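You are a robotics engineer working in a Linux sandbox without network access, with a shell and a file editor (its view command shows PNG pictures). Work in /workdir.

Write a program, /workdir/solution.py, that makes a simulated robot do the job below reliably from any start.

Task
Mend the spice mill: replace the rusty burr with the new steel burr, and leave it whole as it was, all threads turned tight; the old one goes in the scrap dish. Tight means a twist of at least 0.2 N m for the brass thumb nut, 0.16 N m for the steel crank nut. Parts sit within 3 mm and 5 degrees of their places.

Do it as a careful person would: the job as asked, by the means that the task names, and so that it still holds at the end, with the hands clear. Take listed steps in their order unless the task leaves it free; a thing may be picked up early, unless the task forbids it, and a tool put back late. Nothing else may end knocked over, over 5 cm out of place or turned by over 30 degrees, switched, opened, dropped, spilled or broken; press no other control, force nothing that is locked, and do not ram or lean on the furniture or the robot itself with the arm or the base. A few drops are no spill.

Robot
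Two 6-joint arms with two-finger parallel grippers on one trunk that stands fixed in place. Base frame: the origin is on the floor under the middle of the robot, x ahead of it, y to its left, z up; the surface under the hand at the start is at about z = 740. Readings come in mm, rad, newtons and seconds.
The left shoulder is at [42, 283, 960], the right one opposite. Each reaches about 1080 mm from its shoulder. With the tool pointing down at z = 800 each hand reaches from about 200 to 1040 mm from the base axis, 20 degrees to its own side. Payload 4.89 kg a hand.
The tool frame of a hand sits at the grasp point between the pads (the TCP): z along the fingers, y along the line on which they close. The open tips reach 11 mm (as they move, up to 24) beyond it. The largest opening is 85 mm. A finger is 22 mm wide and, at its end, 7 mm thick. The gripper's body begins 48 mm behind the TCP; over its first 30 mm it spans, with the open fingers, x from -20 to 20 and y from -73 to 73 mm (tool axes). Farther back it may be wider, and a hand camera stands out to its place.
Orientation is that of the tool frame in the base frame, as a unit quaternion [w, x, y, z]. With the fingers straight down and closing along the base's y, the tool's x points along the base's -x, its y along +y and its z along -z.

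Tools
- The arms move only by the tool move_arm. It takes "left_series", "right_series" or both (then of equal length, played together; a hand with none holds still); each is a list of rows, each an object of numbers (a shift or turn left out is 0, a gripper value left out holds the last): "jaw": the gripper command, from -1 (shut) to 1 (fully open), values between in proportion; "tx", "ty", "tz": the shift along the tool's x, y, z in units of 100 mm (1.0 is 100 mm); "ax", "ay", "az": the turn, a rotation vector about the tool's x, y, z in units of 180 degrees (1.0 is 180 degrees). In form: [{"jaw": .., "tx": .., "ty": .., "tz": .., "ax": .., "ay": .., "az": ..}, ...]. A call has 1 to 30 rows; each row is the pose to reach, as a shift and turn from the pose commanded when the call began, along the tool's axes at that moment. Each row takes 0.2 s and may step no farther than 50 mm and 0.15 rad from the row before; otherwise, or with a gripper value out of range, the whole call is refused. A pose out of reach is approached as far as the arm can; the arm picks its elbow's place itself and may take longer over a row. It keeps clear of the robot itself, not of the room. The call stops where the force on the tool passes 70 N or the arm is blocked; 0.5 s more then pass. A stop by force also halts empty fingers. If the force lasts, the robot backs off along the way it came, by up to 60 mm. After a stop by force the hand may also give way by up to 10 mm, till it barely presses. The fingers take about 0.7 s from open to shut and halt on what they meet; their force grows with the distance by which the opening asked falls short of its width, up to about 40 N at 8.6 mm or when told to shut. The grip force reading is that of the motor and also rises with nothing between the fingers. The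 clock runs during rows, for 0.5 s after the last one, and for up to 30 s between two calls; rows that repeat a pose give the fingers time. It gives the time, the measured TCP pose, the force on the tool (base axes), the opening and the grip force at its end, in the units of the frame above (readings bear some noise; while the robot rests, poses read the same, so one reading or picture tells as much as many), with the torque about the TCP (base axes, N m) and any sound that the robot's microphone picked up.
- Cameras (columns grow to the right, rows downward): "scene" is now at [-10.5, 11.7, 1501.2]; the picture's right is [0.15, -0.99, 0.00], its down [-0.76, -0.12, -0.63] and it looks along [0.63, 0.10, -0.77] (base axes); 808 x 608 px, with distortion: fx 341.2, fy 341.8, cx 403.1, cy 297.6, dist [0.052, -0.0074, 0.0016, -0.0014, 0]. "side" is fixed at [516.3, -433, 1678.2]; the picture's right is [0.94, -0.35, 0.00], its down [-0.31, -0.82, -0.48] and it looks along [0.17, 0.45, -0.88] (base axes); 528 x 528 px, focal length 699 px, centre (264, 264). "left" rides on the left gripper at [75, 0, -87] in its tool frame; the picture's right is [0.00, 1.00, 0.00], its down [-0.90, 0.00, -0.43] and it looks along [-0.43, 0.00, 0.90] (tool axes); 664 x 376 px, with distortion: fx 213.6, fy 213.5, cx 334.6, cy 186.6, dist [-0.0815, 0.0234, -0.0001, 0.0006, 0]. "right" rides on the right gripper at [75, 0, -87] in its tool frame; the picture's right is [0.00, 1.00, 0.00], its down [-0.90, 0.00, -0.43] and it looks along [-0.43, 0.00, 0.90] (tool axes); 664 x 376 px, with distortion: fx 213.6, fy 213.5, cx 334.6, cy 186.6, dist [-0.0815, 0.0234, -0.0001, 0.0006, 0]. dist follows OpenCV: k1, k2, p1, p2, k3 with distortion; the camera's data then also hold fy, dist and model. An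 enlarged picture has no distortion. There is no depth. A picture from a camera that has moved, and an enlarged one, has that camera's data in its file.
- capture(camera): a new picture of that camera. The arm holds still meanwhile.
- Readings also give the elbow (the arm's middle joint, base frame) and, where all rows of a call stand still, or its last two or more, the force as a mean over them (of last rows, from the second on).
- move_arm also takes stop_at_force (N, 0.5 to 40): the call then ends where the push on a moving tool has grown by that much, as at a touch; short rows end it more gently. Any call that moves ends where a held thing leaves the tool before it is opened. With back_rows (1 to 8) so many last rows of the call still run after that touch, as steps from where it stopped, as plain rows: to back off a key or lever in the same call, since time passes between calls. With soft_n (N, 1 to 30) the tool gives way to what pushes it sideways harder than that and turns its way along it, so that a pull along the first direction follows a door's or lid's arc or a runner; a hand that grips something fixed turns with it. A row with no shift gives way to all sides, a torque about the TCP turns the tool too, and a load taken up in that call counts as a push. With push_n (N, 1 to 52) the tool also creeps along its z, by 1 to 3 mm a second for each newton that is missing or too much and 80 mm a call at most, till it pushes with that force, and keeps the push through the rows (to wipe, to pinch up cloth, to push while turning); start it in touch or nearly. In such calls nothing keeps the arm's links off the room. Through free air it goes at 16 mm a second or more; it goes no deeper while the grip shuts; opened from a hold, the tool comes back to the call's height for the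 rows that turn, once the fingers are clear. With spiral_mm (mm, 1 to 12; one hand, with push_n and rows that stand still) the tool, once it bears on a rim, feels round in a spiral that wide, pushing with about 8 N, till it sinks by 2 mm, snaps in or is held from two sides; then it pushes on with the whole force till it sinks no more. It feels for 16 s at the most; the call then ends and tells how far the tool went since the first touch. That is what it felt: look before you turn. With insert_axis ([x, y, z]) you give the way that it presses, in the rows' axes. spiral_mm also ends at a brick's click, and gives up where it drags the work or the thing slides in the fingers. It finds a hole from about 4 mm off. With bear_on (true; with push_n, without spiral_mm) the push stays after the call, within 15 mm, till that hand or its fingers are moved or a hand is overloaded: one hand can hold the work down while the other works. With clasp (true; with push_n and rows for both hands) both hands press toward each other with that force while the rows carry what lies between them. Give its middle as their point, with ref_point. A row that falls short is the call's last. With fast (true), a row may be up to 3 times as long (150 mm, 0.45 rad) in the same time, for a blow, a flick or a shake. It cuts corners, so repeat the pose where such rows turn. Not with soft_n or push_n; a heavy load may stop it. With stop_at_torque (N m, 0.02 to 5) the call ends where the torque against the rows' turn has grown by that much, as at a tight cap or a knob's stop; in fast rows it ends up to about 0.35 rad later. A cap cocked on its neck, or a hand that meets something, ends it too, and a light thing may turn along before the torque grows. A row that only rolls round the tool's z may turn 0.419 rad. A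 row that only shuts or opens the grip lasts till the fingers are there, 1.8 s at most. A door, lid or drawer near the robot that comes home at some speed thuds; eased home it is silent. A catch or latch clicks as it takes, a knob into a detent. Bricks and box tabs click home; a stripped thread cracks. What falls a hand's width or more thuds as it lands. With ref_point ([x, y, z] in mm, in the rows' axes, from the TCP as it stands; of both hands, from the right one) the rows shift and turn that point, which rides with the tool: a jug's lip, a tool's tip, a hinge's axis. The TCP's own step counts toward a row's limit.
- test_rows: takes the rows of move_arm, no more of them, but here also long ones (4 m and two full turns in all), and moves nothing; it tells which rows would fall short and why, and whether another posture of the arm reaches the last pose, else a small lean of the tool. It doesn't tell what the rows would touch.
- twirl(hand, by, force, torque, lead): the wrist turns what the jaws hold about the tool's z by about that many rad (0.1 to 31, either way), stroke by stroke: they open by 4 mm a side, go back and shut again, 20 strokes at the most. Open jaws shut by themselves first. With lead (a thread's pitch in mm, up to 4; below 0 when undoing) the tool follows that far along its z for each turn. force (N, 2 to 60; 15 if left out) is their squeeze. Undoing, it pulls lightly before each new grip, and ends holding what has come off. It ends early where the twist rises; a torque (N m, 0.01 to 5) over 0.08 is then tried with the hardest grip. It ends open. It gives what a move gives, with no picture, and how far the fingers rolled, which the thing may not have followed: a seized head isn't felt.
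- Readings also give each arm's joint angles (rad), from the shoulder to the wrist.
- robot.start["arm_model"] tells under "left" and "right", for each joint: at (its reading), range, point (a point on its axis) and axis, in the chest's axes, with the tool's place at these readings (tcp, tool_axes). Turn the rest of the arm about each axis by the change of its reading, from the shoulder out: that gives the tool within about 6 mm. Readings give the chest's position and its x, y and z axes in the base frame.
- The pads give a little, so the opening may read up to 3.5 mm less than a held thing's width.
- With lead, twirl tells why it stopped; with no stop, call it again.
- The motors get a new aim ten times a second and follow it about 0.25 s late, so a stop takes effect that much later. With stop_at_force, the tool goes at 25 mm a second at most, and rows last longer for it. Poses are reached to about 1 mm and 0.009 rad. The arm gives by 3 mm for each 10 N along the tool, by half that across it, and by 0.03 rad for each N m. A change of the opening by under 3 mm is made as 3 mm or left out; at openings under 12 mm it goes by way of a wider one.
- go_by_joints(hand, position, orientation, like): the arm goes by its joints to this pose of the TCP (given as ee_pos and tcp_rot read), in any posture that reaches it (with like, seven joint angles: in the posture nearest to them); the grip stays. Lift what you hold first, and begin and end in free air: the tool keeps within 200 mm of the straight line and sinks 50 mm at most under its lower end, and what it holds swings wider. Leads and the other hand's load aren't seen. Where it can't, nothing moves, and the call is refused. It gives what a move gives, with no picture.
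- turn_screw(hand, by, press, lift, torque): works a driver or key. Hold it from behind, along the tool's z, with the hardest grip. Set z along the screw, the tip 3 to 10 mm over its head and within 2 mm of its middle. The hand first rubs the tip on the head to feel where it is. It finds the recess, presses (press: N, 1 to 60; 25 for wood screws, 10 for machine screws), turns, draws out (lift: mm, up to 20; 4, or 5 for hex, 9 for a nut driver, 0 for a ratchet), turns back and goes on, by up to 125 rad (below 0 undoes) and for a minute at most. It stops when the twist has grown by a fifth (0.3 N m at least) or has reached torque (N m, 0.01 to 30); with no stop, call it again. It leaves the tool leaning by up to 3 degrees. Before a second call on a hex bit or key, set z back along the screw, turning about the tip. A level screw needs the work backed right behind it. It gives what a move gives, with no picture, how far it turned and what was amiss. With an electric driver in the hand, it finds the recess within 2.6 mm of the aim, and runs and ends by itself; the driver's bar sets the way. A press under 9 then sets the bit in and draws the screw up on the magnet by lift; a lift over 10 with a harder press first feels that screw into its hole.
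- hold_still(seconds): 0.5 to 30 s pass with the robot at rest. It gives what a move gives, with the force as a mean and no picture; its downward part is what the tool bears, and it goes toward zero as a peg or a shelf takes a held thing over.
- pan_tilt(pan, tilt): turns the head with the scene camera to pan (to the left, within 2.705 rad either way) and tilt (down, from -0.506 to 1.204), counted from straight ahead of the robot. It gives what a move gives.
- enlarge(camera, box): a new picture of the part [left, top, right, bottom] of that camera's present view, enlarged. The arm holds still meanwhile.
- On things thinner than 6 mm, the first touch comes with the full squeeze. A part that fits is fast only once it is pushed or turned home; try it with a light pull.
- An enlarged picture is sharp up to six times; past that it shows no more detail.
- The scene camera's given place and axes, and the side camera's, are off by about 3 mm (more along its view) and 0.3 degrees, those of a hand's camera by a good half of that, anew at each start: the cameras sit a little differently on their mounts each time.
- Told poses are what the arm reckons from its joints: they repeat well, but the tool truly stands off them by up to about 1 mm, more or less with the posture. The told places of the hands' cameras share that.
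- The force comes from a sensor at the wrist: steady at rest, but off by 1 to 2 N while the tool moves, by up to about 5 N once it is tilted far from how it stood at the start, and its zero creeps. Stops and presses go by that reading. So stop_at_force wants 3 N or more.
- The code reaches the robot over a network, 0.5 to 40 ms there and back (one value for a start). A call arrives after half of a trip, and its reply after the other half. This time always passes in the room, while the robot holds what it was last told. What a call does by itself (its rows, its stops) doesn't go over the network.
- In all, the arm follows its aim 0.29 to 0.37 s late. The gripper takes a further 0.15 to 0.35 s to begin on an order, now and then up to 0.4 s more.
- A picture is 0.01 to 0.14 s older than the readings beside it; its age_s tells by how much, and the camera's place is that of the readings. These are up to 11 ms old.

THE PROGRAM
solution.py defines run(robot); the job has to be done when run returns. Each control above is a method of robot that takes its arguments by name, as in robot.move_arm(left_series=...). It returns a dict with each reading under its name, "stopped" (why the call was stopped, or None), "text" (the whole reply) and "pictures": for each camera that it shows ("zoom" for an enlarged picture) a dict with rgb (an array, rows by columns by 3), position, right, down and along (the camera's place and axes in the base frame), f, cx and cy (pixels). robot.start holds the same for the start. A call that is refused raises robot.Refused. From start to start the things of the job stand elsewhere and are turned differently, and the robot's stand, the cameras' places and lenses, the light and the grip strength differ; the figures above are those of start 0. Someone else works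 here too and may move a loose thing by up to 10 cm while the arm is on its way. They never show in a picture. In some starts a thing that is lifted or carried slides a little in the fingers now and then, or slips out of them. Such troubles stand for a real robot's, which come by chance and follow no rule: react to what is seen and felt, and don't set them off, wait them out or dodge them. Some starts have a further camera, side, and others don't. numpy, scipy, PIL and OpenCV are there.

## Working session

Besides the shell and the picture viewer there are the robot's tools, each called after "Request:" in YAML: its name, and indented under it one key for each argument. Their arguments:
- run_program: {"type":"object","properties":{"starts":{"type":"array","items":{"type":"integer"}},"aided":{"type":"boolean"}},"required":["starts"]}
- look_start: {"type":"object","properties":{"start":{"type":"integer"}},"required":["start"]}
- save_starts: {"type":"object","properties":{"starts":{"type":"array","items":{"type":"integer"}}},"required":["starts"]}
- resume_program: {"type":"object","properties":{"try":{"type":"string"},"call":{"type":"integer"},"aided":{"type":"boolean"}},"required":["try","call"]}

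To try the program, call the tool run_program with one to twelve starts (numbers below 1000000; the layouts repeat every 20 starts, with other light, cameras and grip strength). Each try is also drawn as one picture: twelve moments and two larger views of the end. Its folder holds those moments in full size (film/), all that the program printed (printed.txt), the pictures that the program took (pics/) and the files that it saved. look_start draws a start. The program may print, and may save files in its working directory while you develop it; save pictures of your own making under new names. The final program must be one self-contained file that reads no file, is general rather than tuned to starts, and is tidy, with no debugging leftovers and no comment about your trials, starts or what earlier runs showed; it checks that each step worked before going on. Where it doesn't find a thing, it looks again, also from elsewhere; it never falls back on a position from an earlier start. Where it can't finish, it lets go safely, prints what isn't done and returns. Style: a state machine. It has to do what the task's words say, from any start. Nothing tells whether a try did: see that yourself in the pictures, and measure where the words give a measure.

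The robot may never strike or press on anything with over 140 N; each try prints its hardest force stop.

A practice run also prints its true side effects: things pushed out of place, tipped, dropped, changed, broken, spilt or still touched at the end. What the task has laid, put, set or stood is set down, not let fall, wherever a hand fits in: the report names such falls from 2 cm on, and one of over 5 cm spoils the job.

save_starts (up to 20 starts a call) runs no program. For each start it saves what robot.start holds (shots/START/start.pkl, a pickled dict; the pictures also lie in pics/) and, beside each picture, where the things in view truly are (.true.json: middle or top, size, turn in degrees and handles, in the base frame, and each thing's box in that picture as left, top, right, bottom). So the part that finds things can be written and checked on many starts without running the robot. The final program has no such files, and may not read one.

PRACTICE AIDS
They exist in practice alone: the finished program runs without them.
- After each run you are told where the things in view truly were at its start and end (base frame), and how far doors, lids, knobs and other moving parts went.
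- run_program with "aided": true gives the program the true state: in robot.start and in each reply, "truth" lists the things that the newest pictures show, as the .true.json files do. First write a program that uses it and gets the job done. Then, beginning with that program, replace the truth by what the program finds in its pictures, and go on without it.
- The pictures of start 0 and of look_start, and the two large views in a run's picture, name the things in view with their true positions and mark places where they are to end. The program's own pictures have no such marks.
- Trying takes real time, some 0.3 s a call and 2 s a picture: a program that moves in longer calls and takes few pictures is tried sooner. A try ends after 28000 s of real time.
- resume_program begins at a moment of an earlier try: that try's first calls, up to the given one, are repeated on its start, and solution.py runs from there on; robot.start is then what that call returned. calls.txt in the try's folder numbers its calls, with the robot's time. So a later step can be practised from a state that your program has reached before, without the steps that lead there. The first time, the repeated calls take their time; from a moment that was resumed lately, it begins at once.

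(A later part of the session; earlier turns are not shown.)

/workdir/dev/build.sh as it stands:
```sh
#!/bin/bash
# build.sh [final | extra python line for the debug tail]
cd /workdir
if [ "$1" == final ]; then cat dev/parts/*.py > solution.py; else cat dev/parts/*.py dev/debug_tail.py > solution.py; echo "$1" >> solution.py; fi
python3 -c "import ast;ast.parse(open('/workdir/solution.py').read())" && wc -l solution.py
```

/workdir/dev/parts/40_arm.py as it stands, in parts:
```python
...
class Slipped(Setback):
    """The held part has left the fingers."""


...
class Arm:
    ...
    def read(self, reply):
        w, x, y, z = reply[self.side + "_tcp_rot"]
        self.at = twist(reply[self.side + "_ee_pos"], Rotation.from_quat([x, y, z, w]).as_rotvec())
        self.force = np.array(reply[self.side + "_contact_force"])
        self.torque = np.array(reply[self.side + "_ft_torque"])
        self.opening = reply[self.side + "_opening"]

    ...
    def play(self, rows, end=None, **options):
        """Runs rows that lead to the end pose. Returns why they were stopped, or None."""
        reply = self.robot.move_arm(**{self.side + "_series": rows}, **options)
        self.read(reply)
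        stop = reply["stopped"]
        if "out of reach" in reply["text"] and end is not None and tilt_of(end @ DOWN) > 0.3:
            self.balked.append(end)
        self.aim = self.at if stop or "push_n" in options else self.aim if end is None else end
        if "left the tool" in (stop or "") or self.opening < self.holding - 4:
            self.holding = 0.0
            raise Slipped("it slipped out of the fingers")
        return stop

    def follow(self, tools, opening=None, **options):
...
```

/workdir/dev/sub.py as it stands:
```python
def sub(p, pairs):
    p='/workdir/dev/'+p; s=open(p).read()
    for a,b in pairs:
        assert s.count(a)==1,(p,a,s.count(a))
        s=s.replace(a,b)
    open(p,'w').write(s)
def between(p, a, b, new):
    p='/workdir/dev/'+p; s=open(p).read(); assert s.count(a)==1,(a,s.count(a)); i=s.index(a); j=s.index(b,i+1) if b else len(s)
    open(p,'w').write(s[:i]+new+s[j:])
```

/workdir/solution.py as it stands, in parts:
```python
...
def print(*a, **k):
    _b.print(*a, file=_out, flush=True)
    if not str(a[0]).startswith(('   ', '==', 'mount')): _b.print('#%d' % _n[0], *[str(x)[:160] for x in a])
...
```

Request:
run_program:
  starts: [1,3,5,6,8,10,12,13,15,16,18,19]
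  aided: true

```text
start 1: the program ran to its end; ended at 2624 s after 859 calls; force stops 0; side effects: none; picture: runs/045_start1/film.png
truly, at the start (base frame, mm): wooden spice mill middle [551.0, 7.0, 836.0], turned -146.0 degrees; steel burr middle [755.0, 264.0, 778.0], turned 161.0 degrees; copper hopper middle [551.0, 7.0, 873.0], turned -101.0 degrees; mill crank middle [512.0, 14.0, 925.0], turned 169.0 degrees; brass thumb nut middle [566.0, 87.0, 853.0], turned -146.0 degrees; brass thumb nut middle [536.0, -74.0, 853.0], turned -146.0 degrees; steel crank nut middle [551.0, 7.0, 927.0], turned -146.0 degrees; rusty burr middle [551.0, 7.0, 880.0], turned 169.0 degrees; spice scrap top [715.0, -249.0, 744.0], turned -78.0 degrees; spice mill drawer middle [537.0, 27.0, 774.0], slid to 0.0 (shut 0.0, open 70.0); spare part board middle [677.0, 257.0, 750.0], turned -91.0 degrees; spice mill leaflet middle [927.0, 38.0, 873.0], turned -100.0 degrees
truly, at the end (base frame, mm): wooden spice mill middle [551.0, 8.0, 836.0], turned -146.0 degrees; steel burr middle [551.0, 7.0, 880.0], turned -12.0 degrees; copper hopper middle [551.0, 7.0, 873.0], turned -101.0 degrees; mill crank middle [513.0, 15.0, 925.0], turned 168.0 degrees; brass thumb nut middle [567.0, 89.0, 853.0], turned 178.0 degrees; brass thumb nut middle [536.0, -73.0, 853.0], turned 8.0 degrees; steel crank nut middle [551.0, 8.0, 927.0], turned 25.0 degrees; rusty burr middle [718.0, -248.0, 782.0], turned 0.0 degrees; spice scrap top [715.0, -249.0, 744.0], turned -78.0 degrees
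truly, parts that move: spice mill drawer slides from 0 (shut) to 70 (open) mm: 0 at the start, 0 to 0 on the way, 0 at the end
#49 steel crank nut: forced drop
#197 rusty burr: forced drop
#328 rusty burr: it slipped out of the fingers
#495 hopper: forced drop
#536 hopper: it slipped out of the fingers
#574 brass thumb nut: it slipped out of the fingers
#597 brass thumb nut: it slipped out of the fingers
#661 brass thumb nut: forced drop
#859 The mill is mended.
#859 END real 4423s sim 2624s

start 3: the program ran to its end; ended at 1315 s after 484 calls; force stops 0; side effects: none; picture: runs/045_start3/film.png
truly, at the start (base frame, mm): wooden spice mill middle [620.0, 241.0, 836.0], turned -67.0 degrees; steel burr middle [668.0, 515.0, 786.0], turned 79.0 degrees; copper hopper middle [620.0, 241.0, 873.0], turned -22.0 degrees; mill crank middle [606.0, 205.0, 925.0], turned -112.0 degrees; brass thumb nut middle [544.0, 272.0, 853.0], turned -67.0 degrees; brass thumb nut middle [696.0, 211.0, 853.0], turned -67.0 degrees; steel crank nut middle [620.0, 241.0, 927.0], turned -67.0 degrees; rusty burr middle [620.0, 241.0, 880.0], turned -112.0 degrees; spice scrap top [641.0, 27.0, 744.0], turned -116.0 degrees; spice mill drawer middle [598.0, 232.0, 774.0], slid to 0.0 (shut 0.0, open 70.0); spare part board middle [668.0, 466.0, 750.0], turned -81.0 degrees
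truly, at the end (base frame, mm): wooden spice mill middle [619.0, 242.0, 836.0], turned -68.0 degrees; steel burr middle [619.0, 243.0, 880.0], turned -113.0 degrees; copper hopper middle [620.0, 243.0, 873.0], turned -23.0 degrees; mill crank middle [604.0, 207.0, 925.0], turned -113.0 degrees; brass thumb nut middle [543.0, 274.0, 853.0], turned -121.0 degrees; brass thumb nut middle [695.0, 211.0, 853.0], turned -129.0 degrees; steel crank nut middle [619.0, 242.0, 927.0], turned -159.0 degrees; rusty burr middle [643.0, 26.0, 782.0], turned 54.0 degrees; spice scrap top [641.0, 27.0, 744.0], turned -116.0 degrees
truly, parts that move: spice mill drawer slides from 0 (shut) to 70 (open) mm: 0 at the start, 0 to 0 on the way, 0 at the end
#49 steel crank nut: forced drop
#75 crank: forced drop
#236 steel burr: forced drop
#366 crank: forced drop
#390 crank: forced drop
#484 The mill is mended.
#484 END real 2797s sim 1315s

start 5: the program ran to its end; ended at 1047 s after 402 calls; force stops 0; side effects: none; picture: runs/045_start5/film.png
truly, at the start (base frame, mm): wooden spice mill middle [531.0, 49.0, 836.0], turned -66.0 degrees; steel burr middle [686.0, 282.0, 782.0], turned -130.0 degrees; copper hopper middle [531.0, 49.0, 873.0], turned -21.0 degrees; mill crank middle [517.0, 13.0, 925.0], turned -111.0 degrees; brass thumb nut middle [454.0, 79.0, 853.0], turned -66.0 degrees; brass thumb nut middle [607.0, 20.0, 853.0], turned -66.0 degrees; steel crank nut middle [531.0, 49.0, 927.0], turned -66.0 degrees; rusty burr middle [531.0, 49.0, 880.0], turned -111.0 degrees; spice scrap top [649.0, -164.0, 744.0], turned -125.0 degrees; spare part board middle [687.0, 358.0, 750.0], turned -103.0 degrees; striped t-shirt middle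 [724.0, 626.0, 771.0], its own corners (two of the hem, then the upper outer ends) [[758.0, 598.0, 742.0], [700.0, 609.0, 741.0], [638.0, 594.0, 741.0], [772.0, 663.0, 741.0]], the middle of its top edge [660.0, 645.0, 759.0], 20% lying open; scrap dish middle [649.0, -164.0, 752.0], turned -125.0 degrees
truly, at the end (base frame, mm): wooden spice mill middle [529.0, 51.0, 836.0], turned -66.0 degrees; steel burr middle [530.0, 51.0, 880.0], turned 69.0 degrees; copper hopper middle [529.0, 52.0, 873.0], turned -21.0 degrees; mill crank middle [516.0, 15.0, 925.0], turned -111.0 degrees; brass thumb nut middle [453.0, 81.0, 853.0], turned -173.0 degrees; brass thumb nut middle [606.0, 21.0, 853.0], turned -14.0 degrees; steel crank nut middle [529.0, 51.0, 927.0], turned 165.0 degrees; rusty burr middle [648.0, -169.0, 782.0], turned -46.0 degrees; spice scrap top [649.0, -164.0, 744.0], turned -125.0 degrees
truly, parts that move: spice mill drawer slides from 0 (shut) to 70 (open) mm: 0 at the start, 0 to 0 on the way, 0 at the end
#65 crank: forced drop
#139 brass thumb nut: forced drop
#163 hopper: forced drop
#402 The mill is mended.
#402 END real 2155s sim 1047s

start 6: the program ran to its end; ended at 1498 s after 577 calls; force stops 0; side effects: spice top nut was dropped, not set down; spice crank was dropped, not set down; spice nut was dropped, not set down; picture: runs/045_start6/film.png
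truly, at the start (base frame, mm): wooden spice mill middle [434.0, 55.0, 836.0], turned -124.0 degrees; steel burr middle [707.0, 353.0, 753.0], turned -100.0 degrees; copper hopper middle [434.0, 55.0, 873.0], turned -79.0 degrees; mill crank middle [396.0, 47.0, 925.0], turned -169.0 degrees; brass thumb nut middle [418.0, 135.0, 853.0], turned -124.0 degrees; brass thumb nut middle [450.0, -26.0, 853.0], turned -124.0 degrees; steel crank nut middle [434.0, 55.0, 927.0], turned -124.0 degrees; rusty burr middle [434.0, 55.0, 880.0], turned -169.0 degrees; spice scrap top [600.0, -157.0, 744.0], turned -68.0 degrees; spare part board middle [599.0, 405.0, 750.0], turned -94.0 degrees; scrap dish middle [600.0, -157.0, 752.0], turned -68.0 degrees; spice mill leaflet middle [843.0, 150.0, 873.0], turned -95.0 degrees
truly, at the end (base frame, mm): wooden spice mill middle [434.0, 56.0, 836.0], turned -124.0 degrees; steel burr middle [434.0, 56.0, 880.0], turned -170.0 degrees; copper hopper middle [434.0, 56.0, 873.0], turned -79.0 degrees; mill crank middle [396.0, 50.0, 925.0], turned -170.0 degrees; brass thumb nut middle [418.0, 137.0, 853.0], turned 148.0 degrees; brass thumb nut middle [449.0, -25.0, 853.0], turned -180.0 degrees; steel crank nut middle [434.0, 56.0, 927.0], turned -150.0 degrees; rusty burr middle [601.0, -157.0, 782.0], turned -7.0 degrees; spice scrap top [600.0, -157.0, 744.0], turned -68.0 degrees; striped t-shirt middle [674.0, 676.0, 771.0], its own corners (two of the hem, then the upper outer ends) [[708.0, 648.0, 742.0], [650.0, 659.0, 741.0], [588.0, 644.0, 741.0], [722.0, 713.0, 741.0]], the middle of its top edge [610.0, 695.0, 759.0], 20% lying open
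truly, parts that move: spice mill drawer slides from 0 (shut) to 70 (open) mm: 0 at the start, 0 to 0 on the way, 0 at the end
#50 steel crank nut: forced drop
#82 crank: forced drop
#192 rusty burr: forced drop
#333 brass thumb nut: forced drop
#471 steel crank nut: forced drop
#577 The mill is mended.
#577 END real 2866s sim 1498s

start 8: the program ran to its end; ended at 1737 s after 609 calls; force stops 0; side effects: none; picture: runs/045_start8/film.png
truly, at the start (base frame, mm): wooden spice mill middle [601.0, 231.0, 836.0], turned -98.0 degrees; steel burr middle [544.0, 519.0, 778.0], turned -140.0 degrees; copper hopper middle [601.0, 231.0, 873.0], turned -53.0 degrees; mill crank middle [570.0, 208.0, 925.0], turned -143.0 degrees; brass thumb nut middle [551.0, 297.0, 853.0], turned -98.0 degrees; brass thumb nut middle [651.0, 166.0, 853.0], turned -98.0 degrees; steel crank nut middle [601.0, 231.0, 927.0], turned -98.0 degrees; rusty burr middle [601.0, 231.0, 880.0], turned -143.0 degrees; spice scrap top [638.0, -32.0, 744.0], turned -99.0 degrees; spare part board middle [602.0, 409.0, 750.0], turned -74.0 degrees; spice mill drawer middle [577.0, 235.0, 774.0], slid to 0.0 (shut 0.0, open 70.0)
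truly, at the end (base frame, mm): wooden spice mill middle [602.0, 232.0, 836.0], turned -97.0 degrees; steel burr middle [601.0, 233.0, 880.0], turned 128.0 degrees; copper hopper middle [601.0, 232.0, 873.0], turned -53.0 degrees; mill crank middle [571.0, 208.0, 925.0], turned -142.0 degrees; brass thumb nut middle [552.0, 297.0, 853.0], turned -144.0 degrees; brass thumb nut middle [652.0, 167.0, 853.0], turned 154.0 degrees; steel crank nut middle [602.0, 232.0, 927.0], turned -176.0 degrees; rusty burr middle [636.0, -27.0, 782.0], turned -110.0 degrees; spice scrap top [638.0, -32.0, 744.0], turned -99.0 degrees
truly, parts that move: spice mill drawer slides from 0 (shut) to 70 (open) mm: 0 at the start, 0 to 0 on the way, 0 at the end
#94 brass thumb nut: forced drop
#179 rusty burr: forced drop
#374 rusty burr: it slipped out of the fingers
#444 brass thumb nut: forced drop
#609 The mill is mended.
#609 END real 3434s sim 1737s

start 10: the program ran to its end; ended at 1046 s after 396 calls; force stops 0; side effects: none; picture: runs/045_start10/film.png
truly, at the start (base frame, mm): wooden spice mill middle [626.0, 115.0, 836.0], turned -137.0 degrees; steel burr middle [649.0, 474.0, 786.0], turned 121.0 degrees; copper hopper middle [626.0, 115.0, 873.0], turned -92.0 degrees; mill crank middle [587.0, 117.0, 925.0], turned 178.0 degrees; brass thumb nut middle [629.0, 197.0, 853.0], turned -137.0 degrees; brass thumb nut middle [623.0, 33.0, 853.0], turned -137.0 degrees; steel crank nut middle [626.0, 115.0, 927.0], turned -137.0 degrees; rusty burr middle [626.0, 115.0, 880.0], turned 178.0 degrees; spice scrap top [673.0, -90.0, 744.0], turned -99.0 degrees; scrap dish middle [673.0, -90.0, 752.0], turned -99.0 degrees; spice mill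 drawer middle [610.0, 133.0, 774.0], slid to 0.0 (shut 0.0, open 70.0); spare part board middle [618.0, 442.0, 750.0], turned -68.0 degrees
truly, at the end (base frame, mm): wooden spice mill middle [629.0, 114.0, 836.0], turned -139.0 degrees; steel burr middle [629.0, 113.0, 880.0], turned 175.0 degrees; copper hopper middle [630.0, 114.0, 873.0], turned -94.0 degrees; mill crank middle [590.0, 117.0, 925.0], turned 176.0 degrees; brass thumb nut middle [635.0, 196.0, 853.0], turned 157.0 degrees; brass thumb nut middle [623.0, 32.0, 853.0], turned 103.0 degrees; steel crank nut middle [629.0, 114.0, 927.0], turned 174.0 degrees; rusty burr middle [672.0, -88.0, 782.0], turned 72.0 degrees; spice scrap top [673.0, -90.0, 744.0], turned -99.0 degrees; spare part board middle [618.0, 442.0, 750.0], turned -68.0 degrees
truly, parts that move: spice mill drawer slides from 0 (shut) to 70 (open) mm: 0 at the start, 0 to 0 on the way, 0 at the end
#64 crank: forced drop
#396 The mill is mended.
#396 END real 2001s sim 1046s

start 12: the program ran to its end; ended at 1118 s after 442 calls; force stops 0; side effects: none; picture: runs/045_start12/film.png
truly, at the start (base frame, mm): wooden spice mill middle [427.0, 118.0, 836.0], turned -97.0 degrees; steel burr middle [523.0, 328.0, 786.0], turned 159.0 degrees; copper hopper middle [427.0, 118.0, 873.0], turned -52.0 degrees; mill crank middle [397.0, 94.0, 925.0], turned -142.0 degrees; brass thumb nut middle [376.0, 183.0, 853.0], turned -97.0 degrees; brass thumb nut middle [478.0, 54.0, 853.0], turned -97.0 degrees; steel crank nut middle [427.0, 118.0, 927.0], turned -97.0 degrees; rusty burr middle [427.0, 118.0, 880.0], turned -142.0 degrees; spice scrap top [554.0, -60.0, 744.0], turned -94.0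 degrees; scrap dish middle [554.0, -60.0, 752.0], turned -94.0 degrees; spice mill drawer middle [403.0, 121.0, 774.0], slid to 0.0 (shut 0.0, open 70.0); spare part board middle [563.0, 366.0, 750.0], turned -105.0 degrees
truly, at the end (base frame, mm): wooden spice mill middle [429.0, 119.0, 836.0], turned -96.0 degrees; steel burr middle [430.0, 119.0, 880.0], turned -51.0 degrees; copper hopper middle [430.0, 119.0, 873.0], turned -51.0 degrees; mill crank middle [400.0, 94.0, 925.0], turned -141.0 degrees; brass thumb nut middle [377.0, 182.0, 853.0], turned -160.0 degrees; brass thumb nut middle [482.0, 56.0, 853.0], turned -137.0 degrees; steel crank nut middle [429.0, 119.0, 927.0], turned 128.0 degrees; rusty burr middle [554.0, -60.0, 782.0], turned 53.0 degrees; spice scrap top [554.0, -60.0, 744.0], turned -94.0 degrees; striped t-shirt middle [624.0, 726.0, 771.0], its own corners (two of the hem, then the upper outer ends) [[658.0, 698.0, 742.0], [600.0, 709.0, 741.0], [538.0, 694.0, 741.0], [672.0, 763.0, 741.0]], the middle of its top edge [560.0, 745.0, 759.0], 20% lying open
truly, parts that move: spice mill drawer slides from 0 (shut) to 70 (open) mm: 0 at the start, 0 to 0 on the way, 0 at the end
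#48 steel crank nut: forced drop
#94 crank: forced drop
#274 brass thumb nut: forced drop
#442 The mill is mended.
#442 END real 2282s sim 1118s

start 13: the program ran to its end; ended at 1411 s after 532 calls; force stops 0; side effects: none; picture: runs/045_start13/film.png
truly, at the start (base frame, mm): wooden spice mill middle [368.0, 77.0, 836.0], turned -126.0 degrees; steel burr middle [491.0, 376.0, 786.0], turned -145.0 degrees; copper hopper middle [368.0, 77.0, 873.0], turned -81.0 degrees; mill crank middle [329.0, 71.0, 925.0], turned -171.0 degrees; brass thumb nut middle [355.0, 158.0, 853.0], turned -126.0 degrees; brass thumb nut middle [380.0, -4.0, 853.0], turned -126.0 degrees; steel crank nut middle [368.0, 77.0, 927.0], turned -126.0 degrees; rusty burr middle [368.0, 77.0, 880.0], turned -171.0 degrees; spice scrap top [479.0, -132.0, 744.0], turned -63.0 degrees; scrap dish middle [479.0, -132.0, 752.0], turned -63.0 degrees; spice mill drawer middle [348.0, 91.0, 774.0], slid to 0.0 (shut 0.0, open 70.0); spare part board middle [492.0, 338.0, 750.0], turned -100.0 degrees; spice mill leaflet middle [725.0, 112.0, 873.0], turned -74.0 degrees
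truly, at the end (base frame, mm): wooden spice mill middle [367.0, 75.0, 836.0], turned -126.0 degrees; steel burr middle [367.0, 75.0, 880.0], turned 7.0 degrees; copper hopper middle [367.0, 75.0, 873.0], turned -81.0 degrees; mill crank middle [328.0, 70.0, 925.0], turned -173.0 degrees; brass thumb nut middle [355.0, 156.0, 853.0], turned 168.0 degrees; brass thumb nut middle [379.0, -6.0, 853.0], turned -106.0 degrees; steel crank nut middle [367.0, 75.0, 927.0], turned 175.0 degrees; rusty burr middle [482.0, -132.0, 782.0], turned -30.0 degrees; spice scrap top [479.0, -132.0, 744.0], turned -63.0 degrees; striped t-shirt middle [574.0, 676.0, 770.0], its own corners (two of the hem, then the upper outer ends) [[608.0, 648.0, 742.0], [550.0, 659.0, 741.0], [488.0, 644.0, 741.0], [622.0, 713.0, 741.0]], the middle of its top edge [510.0, 696.0, 759.0], 20% lying open
truly, parts that move: spice mill drawer slides from 0 (shut) to 70 (open) mm: 0 at the start, 0 to 0 on the way, -0 at the end
#50 steel crank nut: forced drop
#76 crank: forced drop
#170 brass thumb nut: forced drop
#193 hopper: forced drop
#289 brass thumb nut: forced drop
#532 The mill is mended.
#532 END real 2800s sim 1410s

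start 15: the program ran to its end; ended at 1102 s after 456 calls; force stops 0; side effects: none; picture: runs/045_start15/film.png
truly, at the start (base frame, mm): wooden spice mill middle [506.0, 4.0, 836.0], turned -103.0 degrees; steel burr middle [758.0, 301.0, 753.0], turned -78.0 degrees; copper hopper middle [506.0, 4.0, 873.0], turned -58.0 degrees; mill crank middle [473.0, -17.0, 925.0], turned -148.0 degrees; brass thumb nut middle [462.0, 73.0, 853.0], turned -103.0 degrees; brass thumb nut middle [550.0, -65.0, 853.0], turned -103.0 degrees; steel crank nut middle [506.0, 4.0, 927.0], turned -103.0 degrees; rusty burr middle [506.0, 4.0, 880.0], turned -148.0 degrees; spice scrap top [672.0, -141.0, 744.0], turned -85.0 degrees; spare part board middle [649.0, 295.0, 750.0], turned -85.0 degrees; spice mill drawer middle [483.0, 10.0, 774.0], slid to 0.0 (shut 0.0, open 70.0)
truly, at the end (base frame, mm): wooden spice mill middle [506.0, 5.0, 836.0], turned -103.0 degrees; steel burr middle [506.0, 6.0, 880.0], turned -57.0 degrees; copper hopper middle [506.0, 5.0, 873.0], turned -58.0 degrees; mill crank middle [473.0, -16.0, 925.0], turned -147.0 degrees; brass thumb nut middle [462.0, 74.0, 853.0], turned -179.0 degrees; brass thumb nut middle [550.0, -64.0, 853.0], turned -152.0 degrees; steel crank nut middle [506.0, 5.0, 927.0], turned -128.0 degrees; rusty burr middle [667.0, -143.0, 782.0], turned 44.0 degrees; spice scrap top [672.0, -141.0, 744.0], turned -85.0 degrees
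truly, parts that move: spice mill drawer slides from 0 (shut) to 70 (open) mm: 0 at the start, 0 to 0 on the way, 0 at the end
#139 hopper: forced drop
#163 rusty burr: forced drop
#281 brass thumb nut: forced drop
#392 steel crank nut: the fingers shut to 0 mm, not on the part
#456 The mill is mended.
#456 END real 2279s sim 1102s

start 16: the program ran to its end; ended at 1223 s after 481 calls; force stops 0; side effects: none; picture: runs/045_start16/film.png
truly, at the start (base frame, mm): wooden spice mill middle [514.0, -48.0, 836.0], turned -71.0 degrees; steel burr middle [614.0, 252.0, 782.0], turned -55.0 degrees; copper hopper middle [514.0, -48.0, 873.0], turned -26.0 degrees; mill crank middle [497.0, -83.0, 925.0], turned -116.0 degrees; brass thumb nut middle [440.0, -13.0, 853.0], turned -71.0 degrees; brass thumb nut middle [588.0, -84.0, 853.0], turned -71.0 degrees; steel crank nut middle [514.0, -48.0, 927.0], turned -71.0 degrees; rusty burr middle [514.0, -48.0, 880.0], turned -116.0 degrees; spice scrap top [648.0, -257.0, 744.0], turned -86.0 degrees; spice mill drawer middle [491.0, -56.0, 774.0], slid to 0.0 (shut 0.0, open 70.0); spare part board middle [667.0, 308.0, 750.0], turned -118.0 degrees; spice mill leaflet middle [874.0, 1.0, 873.0], turned -96.0 degrees; scrap dish middle [648.0, -257.0, 752.0], turned -86.0 degrees
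truly, at the end (base frame, mm): wooden spice mill middle [513.0, -48.0, 836.0], turned -71.0 degrees; steel burr middle [514.0, -49.0, 880.0], turned 66.0 degrees; copper hopper middle [514.0, -48.0, 873.0], turned -26.0 degrees; mill crank middle [497.0, -84.0, 925.0], turned -114.0 degrees; brass thumb nut middle [440.0, -13.0, 853.0], turned -6.0 degrees; brass thumb nut middle [587.0, -84.0, 853.0], turned -129.0 degrees; steel crank nut middle [513.0, -48.0, 927.0], turned -154.0 degrees; rusty burr middle [647.0, -258.0, 782.0], turned -72.0 degrees; spice scrap top [648.0, -257.0, 744.0], turned -86.0 degrees
truly, parts that move: spice mill drawer slides from 0 (shut) to 70 (open) mm: 0 at the start, 0 to 0 on the way, 0 at the end
#95 brass thumb nut: forced drop
#192 steel burr: forced drop
#283 brass thumb nut: forced drop
#341 brass thumb nut: it slipped out of the fingers
#481 The mill is mended.
#481 END real 2364s sim 1222s

start 18: the program ran to its end; ended at 1551 s after 576 calls; force stops 0; side effects: none; picture: runs/045_start18/film.png
truly, at the start (base frame, mm): wooden spice mill middle [484.0, 88.0, 836.0], turned -76.0 degrees; steel burr middle [553.0, 266.0, 786.0], turned -178.0 degrees; copper hopper middle [484.0, 88.0, 873.0], turned -31.0 degrees; mill crank middle [464.0, 54.0, 925.0], turned -121.0 degrees; brass thumb nut middle [413.0, 130.0, 853.0], turned -76.0 degrees; brass thumb nut middle [555.0, 46.0, 853.0], turned -76.0 degrees; steel crank nut middle [484.0, 88.0, 927.0], turned -76.0 degrees; rusty burr middle [484.0, 88.0, 880.0], turned -121.0 degrees; spice scrap top [533.0, -148.0, 744.0], turned -102.0 degrees; spare part board middle [554.0, 302.0, 750.0], turned -99.0 degrees; spice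 mill drawer middle [461.0, 82.0, 774.0], slid to 0.0 (shut 0.0, open 70.0); scrap dish middle [533.0, -148.0, 752.0], turned -102.0 degrees
truly, at the end (base frame, mm): wooden spice mill middle [482.0, 88.0, 836.0], turned -77.0 degrees; steel burr middle [482.0, 89.0, 880.0], turned -31.0 degrees; copper hopper middle [481.0, 88.0, 873.0], turned -32.0 degrees; mill crank middle [461.0, 56.0, 925.0], turned -121.0 degrees; brass thumb nut middle [412.0, 131.0, 853.0], turned -97.0 degrees; brass thumb nut middle [551.0, 45.0, 853.0], turned -101.0 degrees; steel crank nut middle [482.0, 88.0, 927.0], turned -31.0 degrees; rusty burr middle [532.0, -149.0, 782.0], turned 46.0 degrees; spice scrap top [533.0, -148.0, 744.0], turned -102.0 degrees; striped t-shirt middle [624.0, 626.0, 771.0], its own corners (two of the hem, then the upper outer ends) [[658.0, 598.0, 742.0], [600.0, 609.0, 741.0], [538.0, 594.0, 741.0], [672.0, 663.0, 741.0]], the middle of its top edge [560.0, 645.0, 759.0], 20% lying open
truly, parts that move: spice mill drawer slides from 0 (shut) to 70 (open) mm: 0 at the start, 0 to 0 on the way, 0 at the end
#49 steel crank nut: forced drop
#82 crank: forced drop
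#156 brass thumb nut: forced drop
#257 hopper: forced drop
#448 crank: forced drop
#576 The mill is mended.
#576 END real 3025s sim 1551s

start 19: the program ran to its end; ended at 1171 s after 459 calls; force stops 0; side effects: none; picture: runs/045_start19/film.png
truly, at the start (base frame, mm): wooden spice mill middle [433.0, 130.0, 836.0], turned -84.0 degrees; steel burr middle [563.0, 321.0, 778.0], turned -13.0 degrees; copper hopper middle [433.0, 130.0, 873.0], turned -39.0 degrees; mill crank middle [408.0, 99.0, 925.0], turned -129.0 degrees; brass thumb nut middle [370.0, 182.0, 853.0], turned -84.0 degrees; brass thumb nut middle [497.0, 78.0, 853.0], turned -84.0 degrees; steel crank nut middle [433.0, 130.0, 927.0], turned -84.0 degrees; rusty burr middle [433.0, 130.0, 880.0], turned -129.0 degrees; spice scrap top [546.0, -43.0, 744.0], turned -96.0 degrees; scrap dish middle [546.0, -43.0, 752.0], turned -96.0 degrees; spice mill leaflet middle [800.0, 105.0, 873.0], turned -95.0 degrees; spice mill drawer middle [409.0, 127.0, 774.0], slid to 0.0 (shut 0.0, open 70.0); spare part board middle [533.0, 440.0, 750.0], turned -67.0 degrees
truly, at the end (base frame, mm): wooden spice mill middle [433.0, 131.0, 836.0], turned -84.0 degrees; steel burr middle [433.0, 132.0, 880.0], turned -130.0 degrees; copper hopper middle [434.0, 131.0, 873.0], turned -40.0 degrees; mill crank middle [408.0, 102.0, 925.0], turned -130.0 degrees; brass thumb nut middle [370.0, 183.0, 853.0], turned -147.0 degrees; brass thumb nut middle [497.0, 79.0, 853.0], turned -118.0 degrees; steel crank nut middle [433.0, 131.0, 927.0], turned 127.0 degrees; rusty burr middle [545.0, -45.0, 782.0], turned -39.0 degrees; spice scrap top [546.0, -43.0, 744.0], turned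 -96.0 degrees; striped t-shirt middle [624.0, 726.0, 771.0], its own corners (two of the hem, then the upper outer ends) [[658.0, 698.0, 742.0], [600.0, 709.0, 741.0], [538.0, 694.0, 741.0], [672.0, 763.0, 741.0]], the middle of its top edge [560.0, 745.0, 759.0], 20% lying open; spare part board middle [533.0, 440.0, 750.0], turned -67.0 degrees
truly, parts that move: spice mill drawer slides from 0 (shut) to 70 (open) mm: 0 at the start, 0 to 0 on the way, 0 at the end
#49 steel crank nut: forced drop
#64 steel crank nut: no hand has room to grasp it
#133 brass thumb nut: forced drop
#156 hopper: forced drop
#361 steel crank nut: forced drop
#459 The mill is mended.
#459 END real 2420s sim 1171s
```

```bash
cd /workdir; ls runs/045_start6 | head; grep -l -r "not set down" runs/*/*.txt 2>/dev/null | head; for s in 6 3 12; do echo "--- $s"; grep -E "DROP|HUNT|grasp .* rest tilt [1-9]|SOUND" runs/045_start$s/debug.txt | cut -c1-190; done
```

```text
calls.txt
debug.pkl
debug.txt
film
film.png
pics
printed.txt
solution.py
--- 6
   HUNT steel burr 52s (669.4 362.7 757.9 y-100.5 t97.6) middle [705. 360. 758.] mill [434.  56.] TRUE [(707, 353, 753, 'y-100 t97')]
   SOUND heard: thud
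   DROP after 105 mm (578.1 79.7 984.9 y78.4 t0.2) op 0.0
   HUNT steel crank nut 73s (617.2 36.5 753.5 y-180.0 t179.7) middle [617.  36. 746.] mill [434.  56.] TRUE [(617, 35, 747, 'y-50 t180')]
   SOUND heard: thud
   DROP after 55 mm (510.4 106.3 974.8 y-132.9 t0.4) op 0.0
   HUNT crank 68s (645.1 212.6 755.1 y-142.4 t89.6) middle [605. 195. 755.] mill [434.  56.] TRUE [(604, 202, 754, 'y-142 t90')]
   DROP after 86 mm (434.5 55.5 1016.2 y11.3 t0.2) op 0.0
   HUNT rusty burr 8s on mill middle [434.  56. 880.] mill [434.  56.] TRUE [(434, 56, 880, 'y14 t0')]
   grasp left TABLE (715.5 352.0 767.6 y-13.1 t17.4) w 19 rest tilt 98 place lean 17
   HUNT steel burr 6s (654.9 155.6 758.3 y-169.8 t97.6) middle [655. 119. 758.] mill [434.  56.] TRUE [(660, 116, 753, 'y-170 t97')]
   DROP after 273 mm (418.4 137.7 905.2 y-33.8 t0.1) op 0.0
   HUNT brass thumb nut 126s (516.6 352.1 740.0 y0.0 t0.0) middle [516. 352. 748.] mill [434.  56.] TRUE [(516, 351, 748, 'y-139 t0'), (450, -25, 853, 'y-180 t0')]
   grasp left TABLE (619.7 26.1 765.2 y-77.3 t49.9) w 27.5 rest tilt 90 place lean 40
   HUNT steel crank nut 7s (528.7 245.4 753.9 y-114.0 t90.9) middle [536. 242. 754.] mill [434.  57.] TRUE [(535, 241, 754, 'y66 t90')]
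   DROP after 12 mm (547.2 236.6 807.2 y-22.6 t47.1) op 0.0
   HUNT steel crank nut 34s (463.5 264.3 753.5 y0.0 t179.5) middle [463. 264. 746.] mill [434.  57.] TRUE [(463, 263, 747, 'y40 t180')]
   grasp left TABLE (461.3 274.7 765.2 y103.1 t49.7) w 27.5 rest tilt 90 place lean 40
   HUNT steel crank nut 48s (527.5 245.9 753.0 y147.4 t89.5) middle [535. 246. 753.] mill [434.  57.] TRUE [(534, 244, 754, 'y-92 t90')]
--- 3
   HUNT steel burr 47s (667.1 515.8 747.5 y78.9 t0.0) middle [667. 516. 786.] mill [620. 242.] TRUE [(668, 515, 786, 'y79 t0')]
   SOUND heard: thud
   DROP after 87 mm (534.8 435.4 840.9 y78.6 t0.2) op 0.0
   HUNT steel crank nut 33s (532.9 427.4 740.0 y180.0 t0.0) middle [533. 427. 747.] mill [620. 242.] TRUE [(534, 427, 747, 'y-140 t0')]
   DROP after 30 mm (681.9 308.7 974.1 y-90.9 t0.5) op 0.0
   HUNT crank 188s (539.5 394.7 754.5 y50.9 t75.0) middle [558. 434. 756.] mill [619. 242.] TRUE [(552, 435, 756, 'y50 t75')]
   DROP after 44 mm (668.4 518.8 977.0 y-8.9 t0.4) op 0.0
   HUNT steel burr 42s (668.4 518.3 747.0 y82.4 t0.0) middle [668. 518. 785.] mill [618. 243.] TRUE [(669, 518, 786, 'y82 t0')]
   DROP after 22 mm (578.6 476.1 818.6 y-32.0 t39.8) op 0.0
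   HUNT crank 41s (536.8 390.9 754.4 y85.1 t164.1) middle [539. 432. 759.] mill [619. 243.] TRUE [(541, 432, 748, 'y85 t164')]
   grasp left TABLE (544.8 478.7 765.3 y-97.2 t0.9) w 26 rest tilt 164 place lean 1
   DROP after 61 mm (516.0 541.5 810.9 y-52.6 t0.6) op 0.0
   HUNT crank 44s (606.7 456.1 740.0 y136.0 t0.0) middle [579. 483. 758.] mill [619. 243.] TRUE [(580, 482, 758, 'y136 t0')]
--- 12
   HUNT steel burr 46s (523.8 328.7 748.1 y69.2 t0.0) middle [524. 329. 787.] mill [428. 119.] TRUE [(523, 328, 786, 'y159 t0')]
   DROP after 25 mm (427.5 118.7 984.8 y134.4 t0.1) op 0.0
   HUNT steel crank nut 6s on mill middle [428. 119. 934.] mill [428. 119.] TRUE [(427, 118, 934, 'y-107 t0')]
   DROP after 109 mm (438.2 -262.6 809.6 y-101.4 t0.3) op 0.0
   HUNT crank 42s (443.1 -249.4 755.4 y-37.5 t164.1) middle [ 476. -274.  760.] mill [429. 119.] TRUE [(475, -275, 748, 'y-38 t164')]
   DROP after 25 mm (431.7 361.2 796.5 y11.3 t0.1) op 0.0
   HUNT brass thumb nut 33s (431.6 361.0 740.0 y-150.8 t0.0) middle [432. 361. 748.] mill [430. 119.] TRUE [(431, 361, 748, 'y-120 t0'), (481, 56, 853, 'y-137 t0')]
   grasp left TABLE (513.4 -302.8 765.5 y-35.6 t0.9) w 26 rest tilt 164 place lean 1
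   HUNT crank 6s (411.8 -231.8 755.5 y-37.1 t164.3) middle [ 444. -256.  759.] mill [431. 118.] TRUE [(444, -257, 748, 'y-37 t164')]
   grasp left TABLE (489.5 -268.8 766.6 y14.1 t61.9) w 26 rest tilt 69 place lean 46
   HUNT crank 6s (457.9 -293.2 756.2 y97.3 t90.4) middle [ 435. -257.  756.] mill [431. 118.] TRUE [(434, -257, 754, 'y97 t90')]
   grasp left TABLE (419.8 -217.5 766.8 y7.3 t10.4) w 26 rest tilt 20 place lean 60
```

```bash
cd /workdir && for f in runs/0{19,29,32,36,40,45,27,24}_start*/debug.txt; do grep -h -B1 -A3 "it slipped out" $f | grep -E "^   #" | sed -E 's/.*rows ([0-9]+) (\{.*\})? ?\(([-0-9. ]+) y.*op ([0-9.]+) ?(.*)/\3 op \4 \5/' | cut -c1-100 | tr '\n' '|'; grep -q "it slipped out" $f && echo " <$(echo $f | cut -d/ -f2)"; done | cut -c1-260 | head -50
```

```text
715.6 1.8 980.5 op 0.0 row 6 (left hand): the held thing left the tool; the commanded p|715.8 1.8 980.4 op 34.8 | <019_start20
437.7 -247.1 926.3 op 0.0 row 4 (left hand): the held thing left the tool; the commanded p|437.7 -247.1 926.4 op 40.2 | <019_start22
788.9 496.0 795.4 op 0.0 row 3 (left hand): the held thing left the tool; the commanded p|788.9 496.0 795.3 op 35.0 | <019_start23
513.0 100.5 974.2 op 0.0 row 3 (left hand): the held thing left the tool; the commanded p|512.9 100.5 974.2 op 39.9 | <019_start24
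497.9 198.1 875.4 op 0.0 row 14 (left hand): the held thing left the tool; the commanded |498.0 199.7 874.3 op 34.3 |526.1 -174.4 935.5 op 0.0 row 4 (left hand): the held thing left the tool; the commanded p|526.1 -174.4 935.5 op 40.2 | <029_start27
475.6 390.4 779.9 op 0.0 row 8 (left hand): the held thing left the tool; the commanded p|475.6 390.4 779.9 op 34.8 | <029_start28
429.3 210.6 795.7 op 0.0 row 3 (left hand): the held thing left the tool; the commanded p|429.3 210.6 795.7 op 34.8 | <029_start29
482.2 -1.2 989.4 op 0.0 row 5 (left hand): the held thing left the tool; the commanded p|482.2 -1.2 989.4 op 38.9 | <029_start31
655.1 314.5 907.6 op 0.0 row 11 (left hand): the held thing left the tool; the commanded |655.1 314.5 907.5 op 34.8 | <029_start34
802.8 261.9 813.0 op 0.0 row 4 (left hand): the held thing left the tool; the commanded p|802.8 262.0 812.9 op 28.1 |745.5 181.8 858.7 op 85.1 | <029_start35
685.1 314.1 985.1 op 0.0 row 6 (left hand): the held thing left the tool; the commanded p|685.1 314.2 985.1 op 36.8 |535.1 -75.1 934.0 op 0.0 row 17 (left hand): the held thing left the tool; the commanded |534.9 -75.2 934.1 op 34.8 |684.6 315.3 930.1 op 0.0 r
506.3 -79.4 908.8 op 0.0 row 3 (left hand): the held thing left the tool; the commanded p|506.3 -79.4 908.8 op 34.8 | <036_start51
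431.1 510.6 826.8 op 0.0 row 8 (left hand): the held thing left the tool; the commanded p|431.6 510.6 826.8 op 38.9 |427.1 119.4 995.3 op 0.0 row 5 (left hand): the held thing left the tool; the commanded p|427.1 119.5 995.4 op 28.1 | <036_start52
426.0 84.6 1110.2 op 0.0 row 6 (left hand): the held thing left the tool; the commanded p|426.1 84.6 1110.2 op 34.8 |396.2 109.2 1109.8 op 0.0 row 3 (left hand): the held thing left the tool; the commanded p|396.1 109.3 1109.9 op 34.8 | <036_start57
553.9 47.4 909.1 op 0.0 row 3 (left hand): the held thing left the tool; the commanded p|554.0 47.4 909.1 op 34.7 |627.2 77.5 913.3 op 0.0 row 6 (left hand): the held thing left the tool; the commanded p|627.4 77.6 913.2 op 34.7 |445.0 406.4 796.5 op 0.0 row 3
419.3 164.6 984.1 op 0.0 row 6 (left hand): the held thing left the tool; the commanded p|419.3 164.6 984.0 op 34.8 |496.7 78.1 909.0 op 0.0 row 3 (left hand): the held thing left the tool; the commanded p|496.6 78.1 909.0 op 34.8 | <036_start59
536.4 437.7 936.8 op 0.0 row 4 (left hand): the held thing left the tool; the commanded p|536.5 437.7 936.9 op 36.9 | <040_start63
572.8 -216.7 1018.5 op 0.0 row 5 (left hand): the held thing left the tool; the commanded p|572.7 -216.7 1018.6 op 38.8 | <040_start64
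549.4 6.6 1016.0 op 0.0 row 7 (right hand): the held thing left the tool; the commanded |549.5 6.7 1016.3 op 28.0 |599.2 274.0 819.5 op 0.0 row 3 (left hand): the held thing left the tool; the commanded p|599.2 274.0 819.5 op 38.8 |552.5 -238.7 930.1 op 0.0 ro
481.5 149.7 796.6 op 0.0 row 3 (left hand): the held thing left the tool; the commanded p|481.6 149.7 796.6 op 34.8 | <045_start16
601.5 232.6 1017.0 op 0.0 row 7 (left hand): the held thing left the tool; the commanded p|601.5 232.6 1017.2 op 28.0 | <045_start8
479.7 -17.8 838.1 op 0.0 row 9 (left hand): the held thing left the tool; the commanded p|479.7 -17.8 838.1 op 27.9 |512.6 -9.9 767.6 op 40.3 | <027_start3
447.2 382.3 796.2 op 0.0 row 6 (left hand): the held thing left the tool; the commanded p|447.2 382.3 796.3 op 34.8 | <027_start8
483.2 -203.0 971.9 op 0.0 row 9 (left hand): the held thing left the tool; the commanded p|483.0 -203.5 971.8 op 40.2 |564.2 2.1 876.2 op 0.0 row 15 (left hand): the held thing left the tool; the commanded |564.1 3.2 876.2 op 34.7 | <024_start0
352.4 159.1 874.7 op 0.0 row 15 (left hand): the held thing left the tool; the commanded |352.0 161.0 873.6 op 34.8 | <024_start13
```

```bash
cd /workdir/dev && python3 - <<'EOF'
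exec(open('/workdir/dev/sub.py').read())
sub('parts/40_arm.py', [('''        if "left the tool" in (stop or "") or self.opening < self.holding - 4:
            self.holding = 0.0
            raise Slipped("it slipped out of the fingers")
        return stop
''', '''        if "left the tool" in (stop or "") or self.opening < min(self.holding, 5):
            self.holding = 0.0
            raise Slipped("it slipped out of the fingers")
        if self.opening < self.holding - 4:
            self.holding = self.opening
            raise Slipped("it has turned in the fingers")
        return stop
'''), ('''    """The held part has left the fingers."""''', '''    """The held part has left the fingers, or the place where they took it."""''')])
EOF
cd /workdir && dev/build.sh final && awk 'length > 120 {print FILENAME": "FNR": "length}' solution.py; python3 -m pyflakes solution.py 2>&1 | head; python3 - <<'EOF'
import ast, re, collections
src = open('/workdir/solution.py').read()
tree = ast.parse(src)
words = collections.Counter(re.findall(r'[A-Za-z_][A-Za-z_0-9]*', src))
names = set()
for n in ast.walk(tree):
    if isinstance(n, (ast.FunctionDef, ast.ClassDef)): names.add(n.name)
    if isinstance(n, ast.Name) and isinstance(n.ctx, ast.Store): names.add(n.id)
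    if isinstance(n, ast.Attribute) and isinstance(n.ctx, ast.Store): names.add(n.attr)
    if isinstance(n, ast.arg): names.add(n.arg)
    if isinstance(n, ast.alias): names.add(n.asname or n.name)
print('once:', sorted(n for n in names if words[n] == 1))
# unused locals / arguments
for f in ast.walk(tree):
    if isinstance(f, ast.FunctionDef):
        st = {n.id for n in ast.walk(f) if isinstance(n, ast.Name) and isinstance(n.ctx, ast.Store)} | {a.arg for a in f.args.args}
        ld = {n.id for n in ast.walk(f) if isinstance(n, ast.Name) and isinstance(n.ctx, ast.Load)}
        u = st - ld - {'_', 'self'}
        if u: print(f.name, u)
print('no docstring:', [f.name for f in ast.walk(tree) if isinstance(f, ast.FunctionDef) and not ast.get_docstring(f) and f.end_lineno - f.lineno > 7])
print('longest:', sorted(((f.end_lineno - f.lineno + 1, f.name) for f in ast.walk(tree) if isinstance(f, ast.FunctionDef)), reverse=True)[:8])
EOF
grep -n -i -E "open\(|truth|pickle|import os|trial|earlier|debug" solution.py; grep -n "Slipped" solution.py
```

```text
2101 solution.py
python3.13: No module named pyflakes
once: ['align', 'approach', 'check', 'drag', 'fit_in', 'locate', 'next_step', 'pick', 'recover', 'screw_on', 'survey', 'uncover', 'unscrew', 'x1']
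edges {'eye'}
sightings {'x1'}
no docstring: ['edges', 'hides', '__init__', '__init__', '__init__', 'reaches', '__init__', 'search_mill', '__init__', 'run', 'lower_in']
longest: [(52, 'fit'), (39, 'grasp_aslant'), (30, 'guesses'), (28, 'screw_on'), (26, 'set_down'), (26, 'fit_in'), (26, '__init__'), (24, 'sight_held')]
637:class Slipped(Setback):
770:            raise Slipped("it slipped out of the fingers")
773:            raise Slipped("it has turned in the fingers")
```

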